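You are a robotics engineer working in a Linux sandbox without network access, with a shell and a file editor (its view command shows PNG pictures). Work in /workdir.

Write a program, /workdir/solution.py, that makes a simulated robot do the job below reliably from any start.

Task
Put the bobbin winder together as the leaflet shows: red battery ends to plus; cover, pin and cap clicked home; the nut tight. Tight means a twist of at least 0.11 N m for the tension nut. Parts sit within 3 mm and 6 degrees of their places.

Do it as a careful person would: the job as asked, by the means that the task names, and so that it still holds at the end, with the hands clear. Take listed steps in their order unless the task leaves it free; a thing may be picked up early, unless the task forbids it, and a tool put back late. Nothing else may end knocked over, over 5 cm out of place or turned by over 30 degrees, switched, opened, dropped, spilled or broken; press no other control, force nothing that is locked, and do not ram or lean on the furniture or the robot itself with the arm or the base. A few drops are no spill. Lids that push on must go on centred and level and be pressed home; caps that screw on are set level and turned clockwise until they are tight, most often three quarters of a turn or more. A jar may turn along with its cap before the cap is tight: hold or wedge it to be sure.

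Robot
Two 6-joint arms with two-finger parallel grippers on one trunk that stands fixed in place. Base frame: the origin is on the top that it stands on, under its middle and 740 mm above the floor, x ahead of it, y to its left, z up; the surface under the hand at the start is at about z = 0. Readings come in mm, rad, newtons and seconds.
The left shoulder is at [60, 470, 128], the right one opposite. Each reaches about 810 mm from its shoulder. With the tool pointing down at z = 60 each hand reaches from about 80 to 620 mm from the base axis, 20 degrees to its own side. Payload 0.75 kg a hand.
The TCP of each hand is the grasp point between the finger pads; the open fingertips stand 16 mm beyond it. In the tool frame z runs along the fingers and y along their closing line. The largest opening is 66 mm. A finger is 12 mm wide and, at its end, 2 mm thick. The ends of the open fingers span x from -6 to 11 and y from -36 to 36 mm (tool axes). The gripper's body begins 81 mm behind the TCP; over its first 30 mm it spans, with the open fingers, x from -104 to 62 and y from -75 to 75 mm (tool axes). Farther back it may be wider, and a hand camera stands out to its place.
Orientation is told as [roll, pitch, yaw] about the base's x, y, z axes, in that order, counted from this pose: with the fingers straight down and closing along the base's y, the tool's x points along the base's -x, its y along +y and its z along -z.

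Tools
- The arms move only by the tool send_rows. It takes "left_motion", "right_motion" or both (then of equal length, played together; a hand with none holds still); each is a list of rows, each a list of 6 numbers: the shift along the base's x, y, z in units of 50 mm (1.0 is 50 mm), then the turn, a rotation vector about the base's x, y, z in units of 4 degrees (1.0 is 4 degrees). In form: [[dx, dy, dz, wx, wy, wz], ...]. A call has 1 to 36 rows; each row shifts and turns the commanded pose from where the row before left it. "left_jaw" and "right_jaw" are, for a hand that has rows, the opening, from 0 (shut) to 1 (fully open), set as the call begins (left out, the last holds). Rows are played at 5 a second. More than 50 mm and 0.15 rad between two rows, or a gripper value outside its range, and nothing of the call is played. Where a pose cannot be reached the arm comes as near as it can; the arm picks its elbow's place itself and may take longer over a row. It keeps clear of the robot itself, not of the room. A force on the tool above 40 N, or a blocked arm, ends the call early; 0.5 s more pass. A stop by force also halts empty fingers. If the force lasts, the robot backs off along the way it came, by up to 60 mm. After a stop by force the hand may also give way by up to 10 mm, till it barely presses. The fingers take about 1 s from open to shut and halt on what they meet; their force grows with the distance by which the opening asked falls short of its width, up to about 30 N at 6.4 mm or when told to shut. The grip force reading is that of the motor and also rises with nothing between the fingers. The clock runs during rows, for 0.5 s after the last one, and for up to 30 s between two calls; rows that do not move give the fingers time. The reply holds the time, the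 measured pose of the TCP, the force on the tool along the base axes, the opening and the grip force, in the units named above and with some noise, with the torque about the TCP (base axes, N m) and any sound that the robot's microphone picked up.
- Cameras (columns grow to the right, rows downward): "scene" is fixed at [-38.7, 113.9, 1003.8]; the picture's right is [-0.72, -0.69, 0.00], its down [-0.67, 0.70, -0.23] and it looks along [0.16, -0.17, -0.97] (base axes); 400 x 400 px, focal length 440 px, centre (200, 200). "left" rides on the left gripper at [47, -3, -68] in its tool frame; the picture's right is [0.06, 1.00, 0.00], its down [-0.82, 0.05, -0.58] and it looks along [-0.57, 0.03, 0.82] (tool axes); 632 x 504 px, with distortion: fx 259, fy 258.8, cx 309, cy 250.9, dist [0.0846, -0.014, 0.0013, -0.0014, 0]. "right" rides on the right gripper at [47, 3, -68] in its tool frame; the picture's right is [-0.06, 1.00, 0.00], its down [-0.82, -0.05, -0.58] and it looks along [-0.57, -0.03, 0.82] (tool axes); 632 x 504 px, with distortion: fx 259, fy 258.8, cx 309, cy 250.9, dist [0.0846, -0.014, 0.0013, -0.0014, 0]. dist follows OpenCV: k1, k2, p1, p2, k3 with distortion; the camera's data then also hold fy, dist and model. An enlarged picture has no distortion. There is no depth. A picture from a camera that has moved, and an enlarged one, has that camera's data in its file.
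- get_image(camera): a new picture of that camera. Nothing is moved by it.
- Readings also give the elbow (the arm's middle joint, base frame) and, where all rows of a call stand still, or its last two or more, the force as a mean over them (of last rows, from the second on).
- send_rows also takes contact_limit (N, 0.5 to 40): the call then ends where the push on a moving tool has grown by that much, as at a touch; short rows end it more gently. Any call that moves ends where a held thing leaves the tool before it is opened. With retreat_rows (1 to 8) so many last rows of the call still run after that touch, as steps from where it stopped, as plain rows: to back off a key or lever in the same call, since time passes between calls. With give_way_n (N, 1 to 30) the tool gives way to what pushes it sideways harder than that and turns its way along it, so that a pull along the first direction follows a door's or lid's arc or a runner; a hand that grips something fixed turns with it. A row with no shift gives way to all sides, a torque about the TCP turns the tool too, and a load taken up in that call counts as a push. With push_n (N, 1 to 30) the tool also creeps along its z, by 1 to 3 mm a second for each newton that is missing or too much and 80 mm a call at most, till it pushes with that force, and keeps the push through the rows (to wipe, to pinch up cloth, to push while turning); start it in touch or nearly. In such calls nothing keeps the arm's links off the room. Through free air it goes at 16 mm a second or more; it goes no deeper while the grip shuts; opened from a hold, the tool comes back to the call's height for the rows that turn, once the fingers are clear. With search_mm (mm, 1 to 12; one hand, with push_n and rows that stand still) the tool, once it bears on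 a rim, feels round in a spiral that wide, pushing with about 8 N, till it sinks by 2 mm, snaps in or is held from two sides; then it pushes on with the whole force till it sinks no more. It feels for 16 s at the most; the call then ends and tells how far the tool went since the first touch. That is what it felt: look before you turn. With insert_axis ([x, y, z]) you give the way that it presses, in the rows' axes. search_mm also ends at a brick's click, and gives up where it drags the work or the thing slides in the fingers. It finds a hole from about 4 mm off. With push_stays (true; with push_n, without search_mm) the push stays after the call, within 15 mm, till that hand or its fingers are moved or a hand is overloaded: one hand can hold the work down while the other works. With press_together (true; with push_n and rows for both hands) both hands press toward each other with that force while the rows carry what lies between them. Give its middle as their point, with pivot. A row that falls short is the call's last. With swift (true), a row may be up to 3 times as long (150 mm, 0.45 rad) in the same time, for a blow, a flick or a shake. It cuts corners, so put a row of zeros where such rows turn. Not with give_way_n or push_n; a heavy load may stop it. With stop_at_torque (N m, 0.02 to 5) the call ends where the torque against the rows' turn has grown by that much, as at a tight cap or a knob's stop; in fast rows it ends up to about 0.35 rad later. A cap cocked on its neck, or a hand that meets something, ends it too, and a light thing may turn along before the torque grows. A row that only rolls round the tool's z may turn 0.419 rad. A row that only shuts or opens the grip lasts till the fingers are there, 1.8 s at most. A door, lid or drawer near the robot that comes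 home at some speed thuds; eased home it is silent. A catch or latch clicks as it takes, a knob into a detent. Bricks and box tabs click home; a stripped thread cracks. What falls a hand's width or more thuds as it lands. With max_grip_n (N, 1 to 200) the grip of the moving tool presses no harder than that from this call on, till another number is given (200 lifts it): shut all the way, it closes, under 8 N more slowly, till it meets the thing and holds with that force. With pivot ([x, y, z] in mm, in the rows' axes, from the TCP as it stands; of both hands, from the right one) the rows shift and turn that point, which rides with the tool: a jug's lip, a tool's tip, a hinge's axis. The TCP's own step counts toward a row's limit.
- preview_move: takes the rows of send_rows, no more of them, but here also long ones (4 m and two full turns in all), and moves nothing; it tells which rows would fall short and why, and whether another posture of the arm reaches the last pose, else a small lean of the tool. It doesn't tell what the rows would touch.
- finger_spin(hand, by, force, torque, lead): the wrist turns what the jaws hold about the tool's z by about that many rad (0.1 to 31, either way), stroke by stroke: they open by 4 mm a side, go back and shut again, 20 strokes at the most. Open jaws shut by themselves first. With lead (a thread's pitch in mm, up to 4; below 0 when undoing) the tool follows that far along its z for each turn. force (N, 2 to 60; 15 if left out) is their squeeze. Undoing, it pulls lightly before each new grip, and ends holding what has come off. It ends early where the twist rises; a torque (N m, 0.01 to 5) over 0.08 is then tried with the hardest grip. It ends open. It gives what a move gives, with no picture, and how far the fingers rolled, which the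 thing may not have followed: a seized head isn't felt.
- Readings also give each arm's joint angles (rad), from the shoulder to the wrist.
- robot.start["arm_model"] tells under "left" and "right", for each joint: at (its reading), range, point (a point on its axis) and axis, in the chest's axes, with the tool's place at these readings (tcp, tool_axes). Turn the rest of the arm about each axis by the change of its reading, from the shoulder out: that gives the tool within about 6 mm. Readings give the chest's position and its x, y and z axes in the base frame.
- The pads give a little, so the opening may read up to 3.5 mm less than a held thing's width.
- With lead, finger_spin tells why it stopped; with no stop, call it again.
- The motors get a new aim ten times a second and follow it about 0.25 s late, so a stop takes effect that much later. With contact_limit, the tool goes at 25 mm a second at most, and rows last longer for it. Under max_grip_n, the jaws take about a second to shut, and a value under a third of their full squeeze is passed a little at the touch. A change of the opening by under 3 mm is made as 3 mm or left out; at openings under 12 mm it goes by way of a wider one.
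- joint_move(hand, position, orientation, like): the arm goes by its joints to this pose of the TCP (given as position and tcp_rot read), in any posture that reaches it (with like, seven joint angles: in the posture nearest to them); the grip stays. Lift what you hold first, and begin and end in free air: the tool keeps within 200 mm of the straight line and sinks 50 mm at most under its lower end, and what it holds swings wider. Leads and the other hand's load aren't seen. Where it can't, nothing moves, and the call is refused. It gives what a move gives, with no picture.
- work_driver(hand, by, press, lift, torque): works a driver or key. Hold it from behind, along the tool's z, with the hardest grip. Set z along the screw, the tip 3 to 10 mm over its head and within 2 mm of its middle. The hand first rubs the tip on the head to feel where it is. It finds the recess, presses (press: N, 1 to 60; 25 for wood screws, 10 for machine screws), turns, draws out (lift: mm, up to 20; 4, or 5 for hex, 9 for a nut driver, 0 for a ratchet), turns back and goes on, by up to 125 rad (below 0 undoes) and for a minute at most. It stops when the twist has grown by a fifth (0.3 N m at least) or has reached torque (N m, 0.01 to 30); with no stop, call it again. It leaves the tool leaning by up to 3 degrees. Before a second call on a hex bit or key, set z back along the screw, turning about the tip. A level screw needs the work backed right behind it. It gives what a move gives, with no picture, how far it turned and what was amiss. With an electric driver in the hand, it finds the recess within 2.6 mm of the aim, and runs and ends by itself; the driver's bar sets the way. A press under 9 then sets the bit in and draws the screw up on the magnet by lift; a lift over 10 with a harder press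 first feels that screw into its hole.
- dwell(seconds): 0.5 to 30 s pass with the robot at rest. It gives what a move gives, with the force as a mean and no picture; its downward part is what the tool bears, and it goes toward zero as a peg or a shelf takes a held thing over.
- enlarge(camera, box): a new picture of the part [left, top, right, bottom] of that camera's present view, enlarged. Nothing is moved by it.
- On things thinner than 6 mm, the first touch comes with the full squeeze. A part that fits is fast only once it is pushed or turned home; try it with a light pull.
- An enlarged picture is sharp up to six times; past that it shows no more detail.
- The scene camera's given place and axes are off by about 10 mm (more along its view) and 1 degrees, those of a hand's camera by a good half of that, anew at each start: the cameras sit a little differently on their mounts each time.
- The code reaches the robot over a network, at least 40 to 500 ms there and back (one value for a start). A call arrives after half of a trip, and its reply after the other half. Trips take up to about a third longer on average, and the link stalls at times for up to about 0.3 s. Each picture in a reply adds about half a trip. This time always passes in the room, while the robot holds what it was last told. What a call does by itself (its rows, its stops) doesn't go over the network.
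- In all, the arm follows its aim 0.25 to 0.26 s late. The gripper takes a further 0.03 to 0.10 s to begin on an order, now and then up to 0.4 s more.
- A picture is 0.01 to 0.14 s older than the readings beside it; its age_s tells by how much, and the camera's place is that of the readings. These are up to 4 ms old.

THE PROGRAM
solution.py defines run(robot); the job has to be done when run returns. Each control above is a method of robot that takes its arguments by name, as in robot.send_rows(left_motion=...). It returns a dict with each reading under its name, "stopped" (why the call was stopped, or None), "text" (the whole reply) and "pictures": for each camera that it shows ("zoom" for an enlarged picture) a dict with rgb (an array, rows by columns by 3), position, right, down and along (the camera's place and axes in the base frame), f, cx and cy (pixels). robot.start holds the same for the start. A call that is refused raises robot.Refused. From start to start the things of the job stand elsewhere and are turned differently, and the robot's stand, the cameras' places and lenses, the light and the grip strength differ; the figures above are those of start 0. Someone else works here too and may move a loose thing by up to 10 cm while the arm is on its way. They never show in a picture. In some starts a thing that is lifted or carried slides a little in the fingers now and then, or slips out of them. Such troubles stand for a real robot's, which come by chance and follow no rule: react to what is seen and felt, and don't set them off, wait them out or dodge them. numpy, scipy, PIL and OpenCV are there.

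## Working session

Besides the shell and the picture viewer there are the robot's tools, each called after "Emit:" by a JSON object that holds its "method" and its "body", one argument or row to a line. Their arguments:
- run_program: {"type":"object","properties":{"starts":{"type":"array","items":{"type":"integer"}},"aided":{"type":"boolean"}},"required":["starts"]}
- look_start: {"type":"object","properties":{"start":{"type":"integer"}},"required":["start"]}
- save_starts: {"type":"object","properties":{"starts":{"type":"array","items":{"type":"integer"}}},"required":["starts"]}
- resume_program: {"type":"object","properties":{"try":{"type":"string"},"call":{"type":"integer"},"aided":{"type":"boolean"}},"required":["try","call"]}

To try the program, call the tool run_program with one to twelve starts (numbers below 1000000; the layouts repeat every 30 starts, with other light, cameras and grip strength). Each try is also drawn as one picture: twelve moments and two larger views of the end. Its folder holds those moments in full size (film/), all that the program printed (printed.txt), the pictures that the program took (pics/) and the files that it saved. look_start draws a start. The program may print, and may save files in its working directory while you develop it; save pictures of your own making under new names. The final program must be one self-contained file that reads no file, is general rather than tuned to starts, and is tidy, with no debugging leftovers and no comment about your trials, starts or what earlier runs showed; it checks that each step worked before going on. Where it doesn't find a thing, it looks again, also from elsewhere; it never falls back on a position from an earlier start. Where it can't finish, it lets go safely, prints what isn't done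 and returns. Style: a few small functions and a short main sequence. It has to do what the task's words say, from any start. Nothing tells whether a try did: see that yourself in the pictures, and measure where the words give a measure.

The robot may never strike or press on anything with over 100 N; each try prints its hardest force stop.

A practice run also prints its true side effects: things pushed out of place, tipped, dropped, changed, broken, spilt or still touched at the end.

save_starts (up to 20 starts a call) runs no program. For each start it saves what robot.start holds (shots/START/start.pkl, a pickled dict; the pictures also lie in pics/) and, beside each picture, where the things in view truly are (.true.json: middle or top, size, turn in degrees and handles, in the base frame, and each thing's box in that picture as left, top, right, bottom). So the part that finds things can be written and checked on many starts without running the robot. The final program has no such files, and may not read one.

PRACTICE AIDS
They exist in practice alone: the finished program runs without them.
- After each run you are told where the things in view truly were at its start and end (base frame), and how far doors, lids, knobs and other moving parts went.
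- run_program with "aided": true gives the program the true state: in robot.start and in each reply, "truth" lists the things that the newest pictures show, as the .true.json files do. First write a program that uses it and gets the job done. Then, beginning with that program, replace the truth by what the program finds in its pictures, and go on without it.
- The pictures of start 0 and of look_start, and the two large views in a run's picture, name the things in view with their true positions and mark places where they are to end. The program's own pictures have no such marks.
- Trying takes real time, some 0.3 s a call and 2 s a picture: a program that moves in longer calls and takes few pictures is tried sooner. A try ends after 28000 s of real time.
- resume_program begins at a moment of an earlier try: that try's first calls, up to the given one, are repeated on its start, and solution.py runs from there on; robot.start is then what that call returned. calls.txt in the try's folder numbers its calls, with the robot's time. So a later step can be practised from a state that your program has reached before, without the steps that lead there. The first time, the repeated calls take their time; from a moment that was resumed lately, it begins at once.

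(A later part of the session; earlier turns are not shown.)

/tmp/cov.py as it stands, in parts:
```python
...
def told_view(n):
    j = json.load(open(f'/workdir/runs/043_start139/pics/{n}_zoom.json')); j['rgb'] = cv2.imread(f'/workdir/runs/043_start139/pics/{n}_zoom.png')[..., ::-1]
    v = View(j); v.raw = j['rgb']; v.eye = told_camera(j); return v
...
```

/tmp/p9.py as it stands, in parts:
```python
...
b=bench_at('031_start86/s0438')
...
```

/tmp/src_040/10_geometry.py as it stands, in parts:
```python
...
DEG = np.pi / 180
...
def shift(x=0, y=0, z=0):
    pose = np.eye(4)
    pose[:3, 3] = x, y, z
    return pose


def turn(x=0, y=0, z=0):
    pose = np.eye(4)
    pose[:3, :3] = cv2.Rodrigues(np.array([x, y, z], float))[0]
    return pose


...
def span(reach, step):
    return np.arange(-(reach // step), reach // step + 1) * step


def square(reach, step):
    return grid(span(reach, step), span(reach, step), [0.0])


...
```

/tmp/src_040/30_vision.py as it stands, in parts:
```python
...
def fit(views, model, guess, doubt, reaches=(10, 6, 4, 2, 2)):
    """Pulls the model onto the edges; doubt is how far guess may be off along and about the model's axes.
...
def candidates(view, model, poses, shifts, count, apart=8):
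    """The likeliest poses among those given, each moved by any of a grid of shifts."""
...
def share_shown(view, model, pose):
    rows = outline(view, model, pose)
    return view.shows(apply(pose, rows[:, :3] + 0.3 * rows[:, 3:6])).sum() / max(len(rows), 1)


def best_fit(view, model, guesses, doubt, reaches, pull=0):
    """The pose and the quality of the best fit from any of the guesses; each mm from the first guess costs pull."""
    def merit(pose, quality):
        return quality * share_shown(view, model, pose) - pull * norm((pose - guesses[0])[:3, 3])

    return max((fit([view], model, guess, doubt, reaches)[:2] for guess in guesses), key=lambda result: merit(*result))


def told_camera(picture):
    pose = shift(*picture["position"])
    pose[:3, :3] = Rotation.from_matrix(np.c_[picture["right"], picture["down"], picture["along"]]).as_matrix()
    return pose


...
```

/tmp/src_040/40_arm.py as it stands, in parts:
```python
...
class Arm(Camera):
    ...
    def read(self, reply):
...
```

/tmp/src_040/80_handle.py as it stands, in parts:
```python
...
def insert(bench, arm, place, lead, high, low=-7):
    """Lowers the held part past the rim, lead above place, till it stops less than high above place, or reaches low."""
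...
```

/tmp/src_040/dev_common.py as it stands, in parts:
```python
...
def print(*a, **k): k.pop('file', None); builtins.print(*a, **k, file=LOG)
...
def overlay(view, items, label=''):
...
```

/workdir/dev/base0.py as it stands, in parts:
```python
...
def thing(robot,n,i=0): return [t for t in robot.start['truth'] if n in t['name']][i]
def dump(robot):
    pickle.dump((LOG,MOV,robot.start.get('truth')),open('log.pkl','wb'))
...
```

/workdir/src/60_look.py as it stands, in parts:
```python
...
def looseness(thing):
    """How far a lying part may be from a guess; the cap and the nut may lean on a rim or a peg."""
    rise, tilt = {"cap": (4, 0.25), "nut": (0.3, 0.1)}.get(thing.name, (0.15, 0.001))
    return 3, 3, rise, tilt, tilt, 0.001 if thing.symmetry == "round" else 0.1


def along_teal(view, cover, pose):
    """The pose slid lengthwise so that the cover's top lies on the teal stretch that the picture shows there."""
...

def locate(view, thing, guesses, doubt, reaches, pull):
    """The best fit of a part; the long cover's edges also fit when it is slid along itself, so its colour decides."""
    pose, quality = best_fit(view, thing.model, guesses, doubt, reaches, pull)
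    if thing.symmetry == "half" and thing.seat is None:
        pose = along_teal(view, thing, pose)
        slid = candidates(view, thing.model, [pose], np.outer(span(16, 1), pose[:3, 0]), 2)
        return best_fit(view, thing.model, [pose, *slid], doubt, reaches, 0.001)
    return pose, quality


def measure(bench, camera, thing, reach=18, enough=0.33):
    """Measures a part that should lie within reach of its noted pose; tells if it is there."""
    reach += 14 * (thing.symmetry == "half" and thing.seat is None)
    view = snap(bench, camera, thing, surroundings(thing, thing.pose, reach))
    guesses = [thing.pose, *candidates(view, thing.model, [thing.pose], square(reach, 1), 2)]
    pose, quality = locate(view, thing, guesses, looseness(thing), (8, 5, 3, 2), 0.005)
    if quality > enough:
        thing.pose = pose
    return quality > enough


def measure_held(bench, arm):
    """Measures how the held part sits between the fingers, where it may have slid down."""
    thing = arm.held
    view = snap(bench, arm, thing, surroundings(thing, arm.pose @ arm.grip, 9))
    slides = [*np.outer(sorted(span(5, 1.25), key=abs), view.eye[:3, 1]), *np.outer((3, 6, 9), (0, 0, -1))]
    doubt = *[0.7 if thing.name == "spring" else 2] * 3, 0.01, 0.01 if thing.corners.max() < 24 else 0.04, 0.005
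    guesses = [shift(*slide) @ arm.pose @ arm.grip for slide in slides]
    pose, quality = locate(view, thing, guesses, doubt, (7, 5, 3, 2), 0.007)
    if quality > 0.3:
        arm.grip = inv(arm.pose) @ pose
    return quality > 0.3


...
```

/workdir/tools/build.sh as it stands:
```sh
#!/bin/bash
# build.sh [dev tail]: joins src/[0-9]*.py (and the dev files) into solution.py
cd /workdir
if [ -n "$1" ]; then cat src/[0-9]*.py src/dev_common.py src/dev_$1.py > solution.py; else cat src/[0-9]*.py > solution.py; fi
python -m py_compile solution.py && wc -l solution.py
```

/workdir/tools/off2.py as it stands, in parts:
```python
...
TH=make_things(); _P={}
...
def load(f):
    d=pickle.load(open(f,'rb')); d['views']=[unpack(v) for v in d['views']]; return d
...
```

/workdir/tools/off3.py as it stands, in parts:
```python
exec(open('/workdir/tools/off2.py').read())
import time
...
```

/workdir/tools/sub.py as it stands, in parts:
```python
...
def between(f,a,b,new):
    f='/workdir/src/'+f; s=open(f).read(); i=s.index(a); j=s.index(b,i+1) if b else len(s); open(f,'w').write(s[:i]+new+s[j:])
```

View /tmp/m1.png

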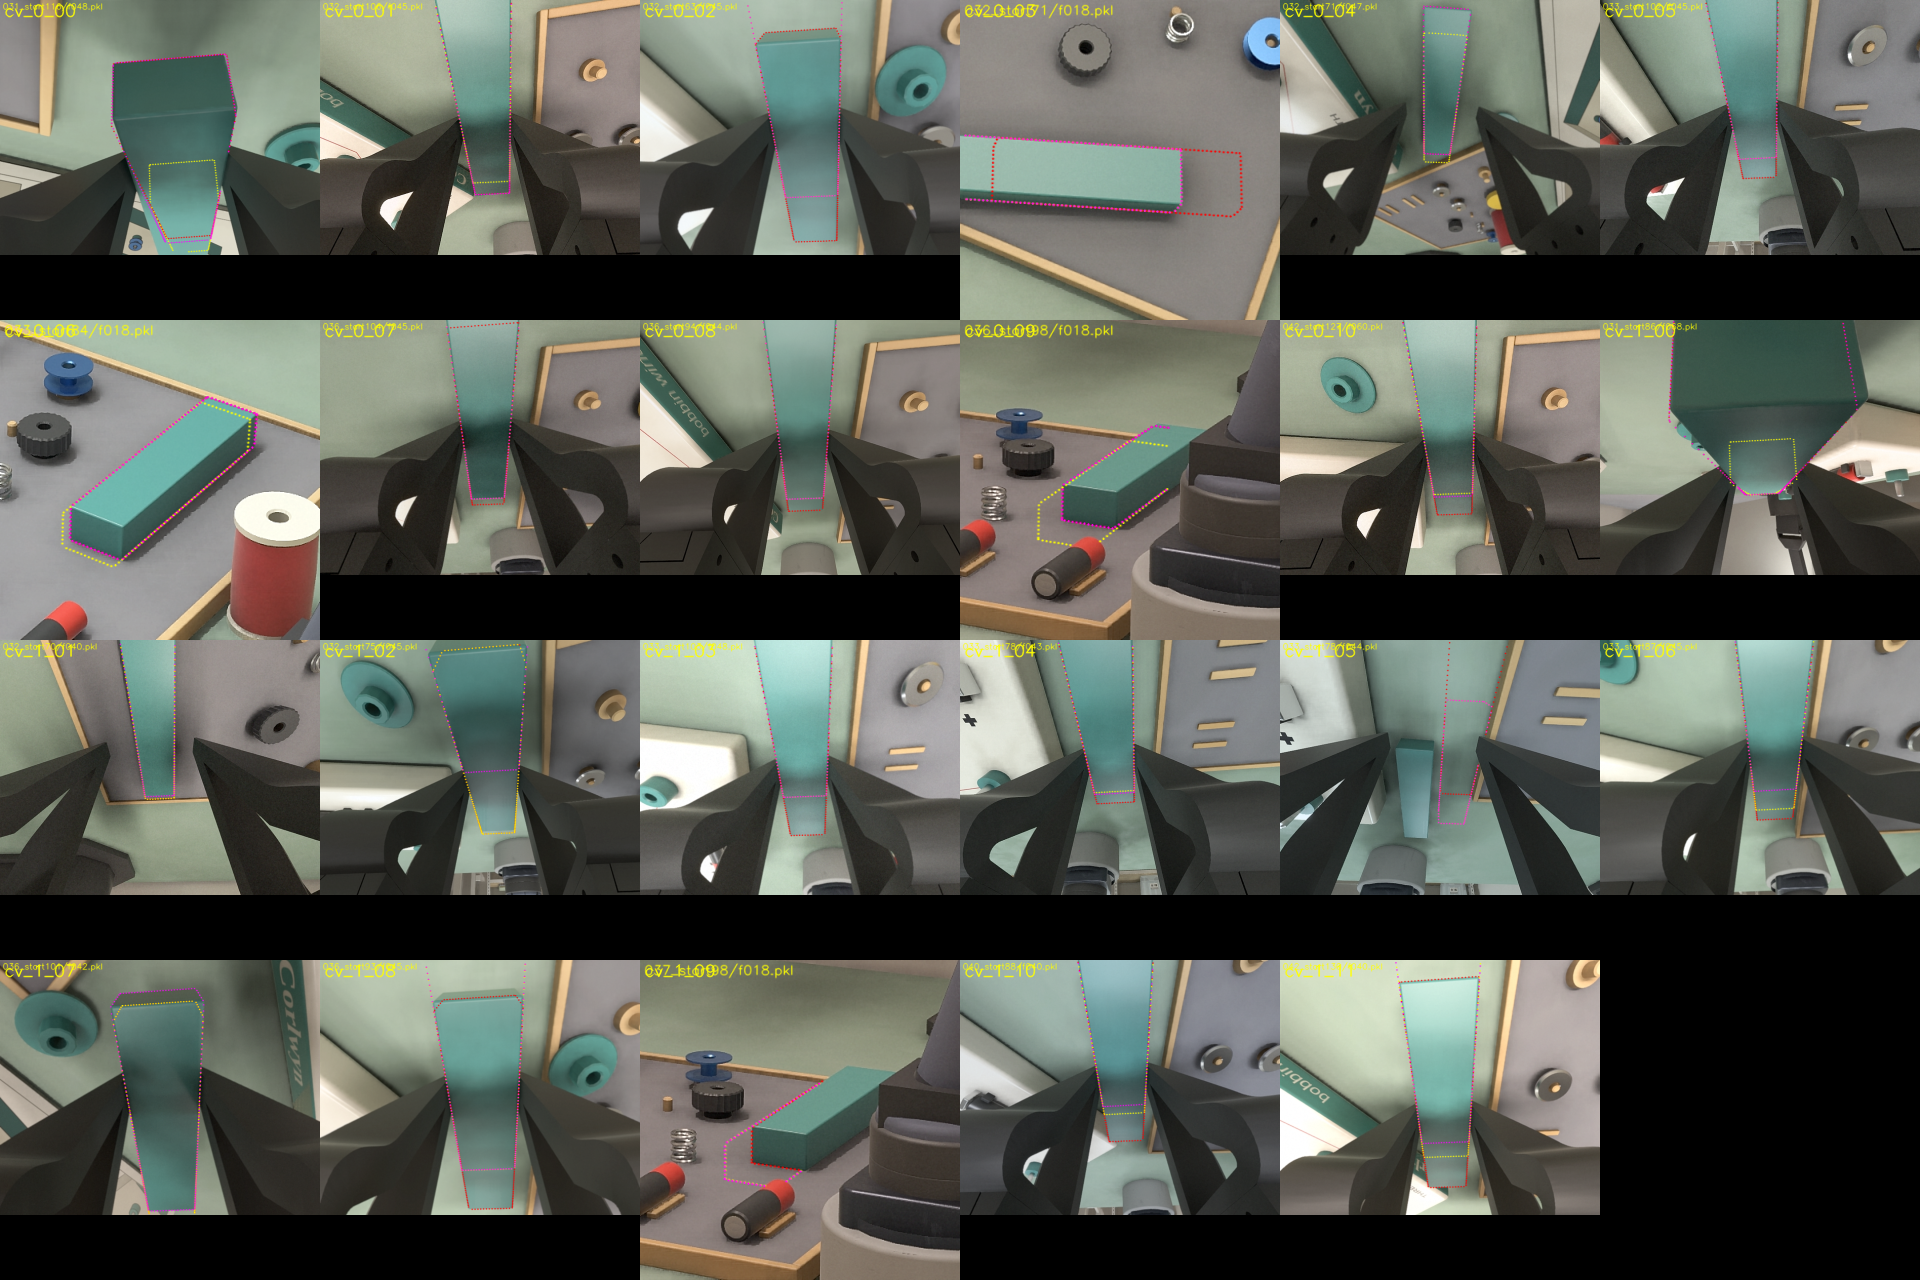

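```bash
cd /workdir && python - <<'EOF'
import sys; sys.path.insert(0, 'tools')
from sub import *
between('60_look.py', 'def locate(', 'def measure(', '''def locate(view, thing, guesses, doubt, reaches, pull):
    """The best fit of a part; the long cover also fits when slid along itself, so its ends are sought as well."""
    pose, quality = best_fit(view, thing.model, guesses, doubt, reaches, pull)
    if thing.symmetry == "half" and thing.seat is None:
        slid = candidates(view, thing.model, [pose], np.outer(span(80, 1), pose[:3, 0]), 3)
        teal = along_teal(view, thing, pose)
        slid += [teal, *candidates(view, thing.model, [teal], np.outer(span(16, 1), pose[:3, 0]), 2)]
        return best_fit(view, thing.model, [pose, *slid], doubt, reaches, 0.0003, CH)
    return pose, quality


''')
between('30_vision.py', 'def best_fit(', 'def told_camera(', '''def best_fit(view, model, guesses, doubt, reaches, pull=0, chance=0):
    """The pose and the quality of the best fit from any of the guesses.

    Each mm from the first guess costs pull, and a quality up to chance counts for nothing.
    """
    def merit(pose, quality):
        return (quality - chance) * share_shown(view, model, pose) - pull * norm((pose - guesses[0])[:3, 3])

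    return max((fit([view], model, guess, doubt, reaches)[:2] for guess in guesses), key=lambda result: merit(*result))


''')
EOF
cat > /tmp/cov3.py <<'EOF'
exec(open('/workdir/tools/off2.py').read())
import re, os
cover = TH['cover']; rec = []
logs = sorted(glob.glob('/workdir/runs/03[1-7]_start*/log.txt') + glob.glob('/workdir/runs/04[02]_start*/log.txt'))[int(sys.argv[1])::2]
def cands(v, guess, doubt, reaches):
    pose, quality = best_fit(v, cover.model, [guess], doubt, reaches, 0.005)
    slid = candidates(v, cover.model, [pose], np.outer(span(80, 1), pose[:3, 0]), 3)
    teal = along_teal(v, cover, pose)
    out = []
    for g in [pose, *slid, teal, *candidates(v, cover.model, [teal], np.outer(span(16, 1), pose[:3, 0]), 2)]:
        p, q, _ = fit([v], cover.model, g, doubt, reaches); out.append((p, q, share_shown(v, cover.model, p), norm((p - pose)[:3, 3])))
    return out
for log in logs:
    for k, kind, cam, q in re.findall(r'\[(\d+)\] (measure|measure_held) (\w) cover q=([\d.]+)', open(log).read()):
        f = os.path.dirname(log) + f'/f{k}.pkl'; d = load(f); v = d['views'][-1]
        if d['q'] < 0.3 or (kind == 'measure' and d['pose'][2, 3] > 30): continue
        doubt, reaches = ((2, 2, 2, .01, .04, .005), (7, 5, 3, 2)) if kind == 'measure_held' else (looseness(cover), (8, 5, 3, 2))
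        for s in 0, 45, -45:
            rec.append((f[14:], kind, cam, s, d['pose'], d['q'], cands(v, d['pose'] @ shift(s), doubt, reaches)))
pickle.dump(rec, open(f'/tmp/rec{sys.argv[1]}.pkl', 'wb'))
EOF
export OMP_NUM_THREADS=1 OPENBLAS_NUM_THREADS=1; (timeout 500 python /tmp/cov3.py 0 > /tmp/c0.txt 2>&1 &); timeout 500 python /tmp/cov3.py 1 > /tmp/c1.txt 2>&1; sleep 15; cat /tmp/c0.txt /tmp/c1.txt
cat > /tmp/cov4.py <<'EOF'
import pickle, numpy as np
from numpy.linalg import inv, norm
rec = pickle.load(open('/tmp/rec0.pkl', 'rb')) + pickle.load(open('/tmp/rec1.pkl', 'rb'))
def errs(n, ch, pull):
    return [(r, (inv(r[4]) @ (b := max(r[6][:n], key=lambda c: (c[1] - ch) * c[2] - pull * c[3]))[0])[0, 3], b[1]) for r in rec]
for n, ch, pull in [(4, 0, .001), (7, 0, .001)] + [(7, c, p) for c in (.2, .3, .4, .5) for p in (.001, .0005, .0002)]:
    e = errs(n, ch, pull); print(n, ch, pull, [(sum(abs(x) > 3 for r, x, q in e if r[3] == s), sum(abs(x) > 12 for r, x, q in e if r[3] == s)) for s in (0, 45, -45)], len(e) // 3)
for r, x, q in errs(7, .4, .0005):
    if abs(x) > 3: print(r[:4], round(r[5], 2), round(x, 1), round(q, 2))
EOF
python /tmp/cov4.py
```

```text
4 0 0.001 [(np.int64(1), np.int64(1)), (np.int64(9), np.int64(6)), (np.int64(9), np.int64(5))] 384
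7 0 0.001 [(np.int64(1), np.int64(1)), (np.int64(10), np.int64(7)), (np.int64(7), np.int64(4))] 384
7 0.2 0.001 [(np.int64(1), np.int64(1)), (np.int64(5), np.int64(3)), (np.int64(9), np.int64(6))] 384
7 0.2 0.0005 [(np.int64(2), np.int64(1)), (np.int64(6), np.int64(3)), (np.int64(6), np.int64(2))] 384
7 0.2 0.0002 [(np.int64(2), np.int64(1)), (np.int64(5), np.int64(2)), (np.int64(5), np.int64(2))] 384
7 0.3 0.001 [(np.int64(2), np.int64(1)), (np.int64(4), np.int64(2)), (np.int64(10), np.int64(6))] 384
7 0.3 0.0005 [(np.int64(3), np.int64(1)), (np.int64(4), np.int64(2)), (np.int64(6), np.int64(3))] 384
7 0.3 0.0002 [(np.int64(3), np.int64(1)), (np.int64(4), np.int64(2)), (np.int64(6), np.int64(2))] 384
7 0.4 0.001 [(np.int64(3), np.int64(1)), (np.int64(6), np.int64(4)), (np.int64(10), np.int64(6))] 384
7 0.4 0.0005 [(np.int64(3), np.int64(1)), (np.int64(4), np.int64(2)), (np.int64(7), np.int64(3))] 384
7 0.4 0.0002 [(np.int64(3), np.int64(1)), (np.int64(4), np.int64(2)), (np.int64(6), np.int64(3))] 384
7 0.5 0.001 [(np.int64(3), np.int64(1)), (np.int64(7), np.int64(5)), (np.int64(12), np.int64(8))] 384
7 0.5 0.0005 [(np.int64(3), np.int64(1)), (np.int64(7), np.int64(5)), (np.int64(7), np.int64(3))] 384
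7 0.5 0.0002 [(np.int64(3), np.int64(1)), (np.int64(7), np.int64(4)), (np.int64(7), np.int64(3))] 384
('032_start71/f018.pkl', 'measure', 's', 0) 0.4 -30.1 0.62
('032_start71/f018.pkl', 'measure', 's', 45) 0.4 -30.1 0.62
('032_start71/f018.pkl', 'measure', 's', -45) 0.4 -30.1 0.63
('036_start104/f045.pkl', 'measure_held', 'r', 0) 0.8 -9.1 0.92
('036_start104/f045.pkl', 'measure_held', 'r', 45) 0.8 -9.1 0.92
('036_start104/f045.pkl', 'measure_held', 'r', -45) 0.8 -9.3 0.92
('031_start86/f068.pkl', 'measure_held', 'r', 45) 0.58 71.4 0.26
('032_start70/f040.pkl', 'measure', 'r', -45) 0.88 -4.0 0.9
('032_start75/f045.pkl', 'measure_held', 'r', 0) 0.7 -5.6 0.83
('032_start75/f045.pkl', 'measure_held', 'r', 45) 0.7 -5.8 0.83
('032_start75/f045.pkl', 'measure_held', 'r', -45) 0.7 -4.2 0.84
('033_start78/f044.pkl', 'measure', 'l', -45) 0.36 -45.0 0.33
('040_start109/f042.pkl', 'measure', 'r', -45) 0.87 -4.6 0.89
('042_start130/f040.pkl', 'measure_held', 'r', -45) 0.73 -14.3 0.65
```

```bash
cd /workdir && sed -i 's/doubt, reaches, 0.0003, CH)/doubt, reaches, 0.0002, 0.3)/' src/60_look.py && grep -n "CH\b" src/[0-9]*.py; sed -n 20,48p src/60_look.py; cat >> /tmp/cov4.py <<'EOF'
print('---')
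for n in 4, 5, 7:
    e = errs(n, .3, .0002); print(n, [(int(sum(abs(x) > 3 for r, x, q in e if r[3] == s)), int(sum(abs(x) > 12 for r, x, q in e if r[3] == s))) for s in (0, 45, -45)])
EOF
python /tmp/cov4.py | tail -4; cat > /tmp/cov5.py <<'EOF'
__name__ = 'x'; exec(open('/tmp/cov.py').read())
ims = []
for n, g, doubt in ((247, shift(80, -225, 8) @ turn(z=-89 * DEG), looseness(cover)), (259, shift(343, 33, 43) @ turn(z=-90 * DEG), (2, 2, 2, .02, .04, .05))):
    v = told_view(n)
    for s in 0, -15, -30:
        gs = candidates(v, cover.model, [g @ shift(s) @ turn(z=a * DEG) for a in span(6, 3)], square(8, 1), 3)
        p, q = locate(v, cover, gs, doubt, (8, 5, 3, 2), .005)
        keep = along_teal; along_teal = lambda v, c, p: p
        p2, q2 = locate(v, cover, gs, doubt, (8, 5, 3, 2), .005); along_teal = keep
        print(n, s, p[:3, 3], round(q, 2), '| without colour', p2[:3, 3], round(q2, 2))
    ims.append(overlay(v, [(cover.model, p, (255, 0, 255))], str(n)))
cv2.imwrite('/tmp/m1.png', np.hstack(ims))
EOF
python /tmp/cov5.py
```

```text
    rise, tilt = {"cap": (4, 0.25), "nut": (0.3, 0.1)}.get(thing.name, (0.15, 0.001))
    return 3, 3, rise, tilt, tilt, 0.001 if thing.symmetry == "round" else 0.1


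def along_teal(view, cover, pose):
    """The pose slid lengthwise so that the cover's top lies on the teal stretch that the picture shows there."""
    half, slides = int(cover.corners[:, 0].max()), span(90, 1)
    line = apply(pose, grid(span(90 + half, 1), [0], [cover.height]))
    tint, usual = (np.log(rgb + 12) @ TINTS["teal"] for rgb in (view.sample(view.project(line)[None])[0], view.rgb))
    shown = view.shows(line)
    middling = (np.percentile(usual, 65) + np.sort(np.where(shown, tint, -1))[-20]) / 2
    scores = np.convolve(np.sign(tint - middling) * shown, np.ones(2 * half + 1), "valid")
    return pose @ shift(slides[(scores - 0.05 * np.abs(slides)).argmax()])


def locate(view, thing, guesses, doubt, reaches, pull):
    """The best fit of a part; the long cover also fits when slid along itself, so its ends are sought as well."""
    pose, quality = best_fit(view, thing.model, guesses, doubt, reaches, pull)
    if thing.symmetry == "half" and thing.seat is None:
        slid = candidates(view, thing.model, [pose], np.outer(span(80, 1), pose[:3, 0]), 3)
        teal = along_teal(view, thing, pose)
        slid += [teal, *candidates(view, thing.model, [teal], np.outer(span(16, 1), pose[:3, 0]), 2)]
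        return best_fit(view, thing.model, [pose, *slid], doubt, reaches, 0.0002, 0.3)
    return pose, quality


def measure(bench, camera, thing, reach=18, enough=0.33):
    """Measures a part that should lie within reach of its noted pose; tells if it is there."""
    reach += 14 * (thing.symmetry == "half" and thing.seat is None)
---
4 [(3, 1), (5, 2), (8, 3)]
5 [(3, 1), (5, 2), (8, 3)]
7 [(3, 1), (4, 2), (6, 2)]
247 0 [  80.64 -146.58    8.02] 0.69 | without colour [  80.64 -146.58    8.02] 0.69
247 -15 [  80.63 -146.58    8.01] 0.68 | without colour [  79.62 -192.01    8.  ] 0.48
247 -30 [  80.64 -146.58    8.02] 0.7 | without colour [  79.36 -204.15    8.01] 0.45
259 0 [342.47  90.73  48.2 ] 0.63 | without colour [344.24  42.01  48.96] 0.39
259 -15 [342.46  90.83  48.39] 0.62 | without colour [344.32  40.05  49.05] 0.39
259 -30 [344.93  91.89  57.73] 0.92 | without colour [344.93  91.89  57.73] 0.92
```

View /tmp/m1.png

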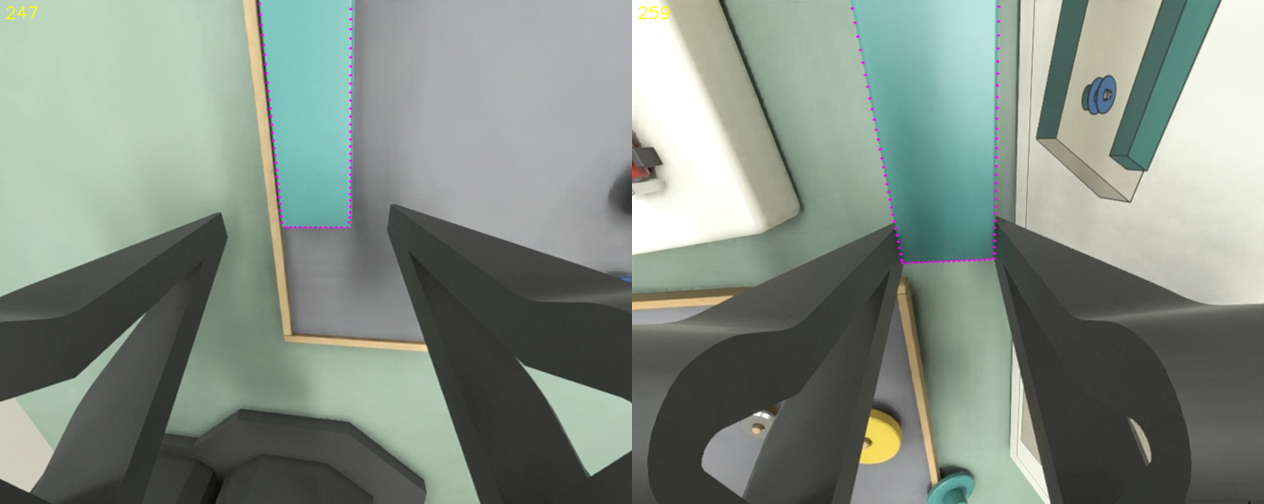

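```bash
cd /workdir && tools/build.sh && awk 'length>120' solution.py | wc -l && diff /tmp/solution_043.py solution.py; md5sum solution.py; cp -r src /tmp/src_044
```

```text
1733 solution.py
0
420,421c420,424
< def best_fit(view, model, guesses, doubt, reaches, pull=0):
<     """The pose and the quality of the best fit from any of the guesses; each mm from the first guess costs pull."""
---
> def best_fit(view, model, guesses, doubt, reaches, pull=0, chance=0):
>     """The pose and the quality of the best fit from any of the guesses.
> 
>     Each mm from the first guess costs pull, and a quality up to chance counts for nothing.
>     """
423c426
<         return quality * share_shown(view, model, pose) - pull * norm((pose - guesses[0])[:3, 3])
---
>         return (quality - chance) * share_shown(view, model, pose) - pull * norm((pose - guesses[0])[:3, 3])
834a838,848
> def along_teal(view, cover, pose):
>     """The pose slid lengthwise so that the cover's top lies on the teal stretch that the picture shows there."""
>     half, slides = int(cover.corners[:, 0].max()), span(90, 1)
>     line = apply(pose, grid(span(90 + half, 1), [0], [cover.height]))
>     tint, usual = (np.log(rgb + 12) @ TINTS["teal"] for rgb in (view.sample(view.project(line)[None])[0], view.rgb))
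>     shown = view.shows(line)
>     middling = (np.percentile(usual, 65) + np.sort(np.where(shown, tint, -1))[-20]) / 2
>     scores = np.convolve(np.sign(tint - middling) * shown, np.ones(2 * half + 1), "valid")
>     return pose @ shift(slides[(scores - 0.05 * np.abs(slides)).argmax()])
> 
> 
840c854,856
<         return best_fit(view, thing.model, [pose, *slid], doubt, reaches, 0.001)
---
>         teal = along_teal(view, thing, pose)
>         slid += [teal, *candidates(view, thing.model, [teal], np.outer(span(16, 1), pose[:3, 0]), 2)]
>         return best_fit(view, thing.model, [pose, *slid], doubt, reaches, 0.0002, 0.3)
bec466eacff4cd756e65b28f97ffd48b  solution.py
```

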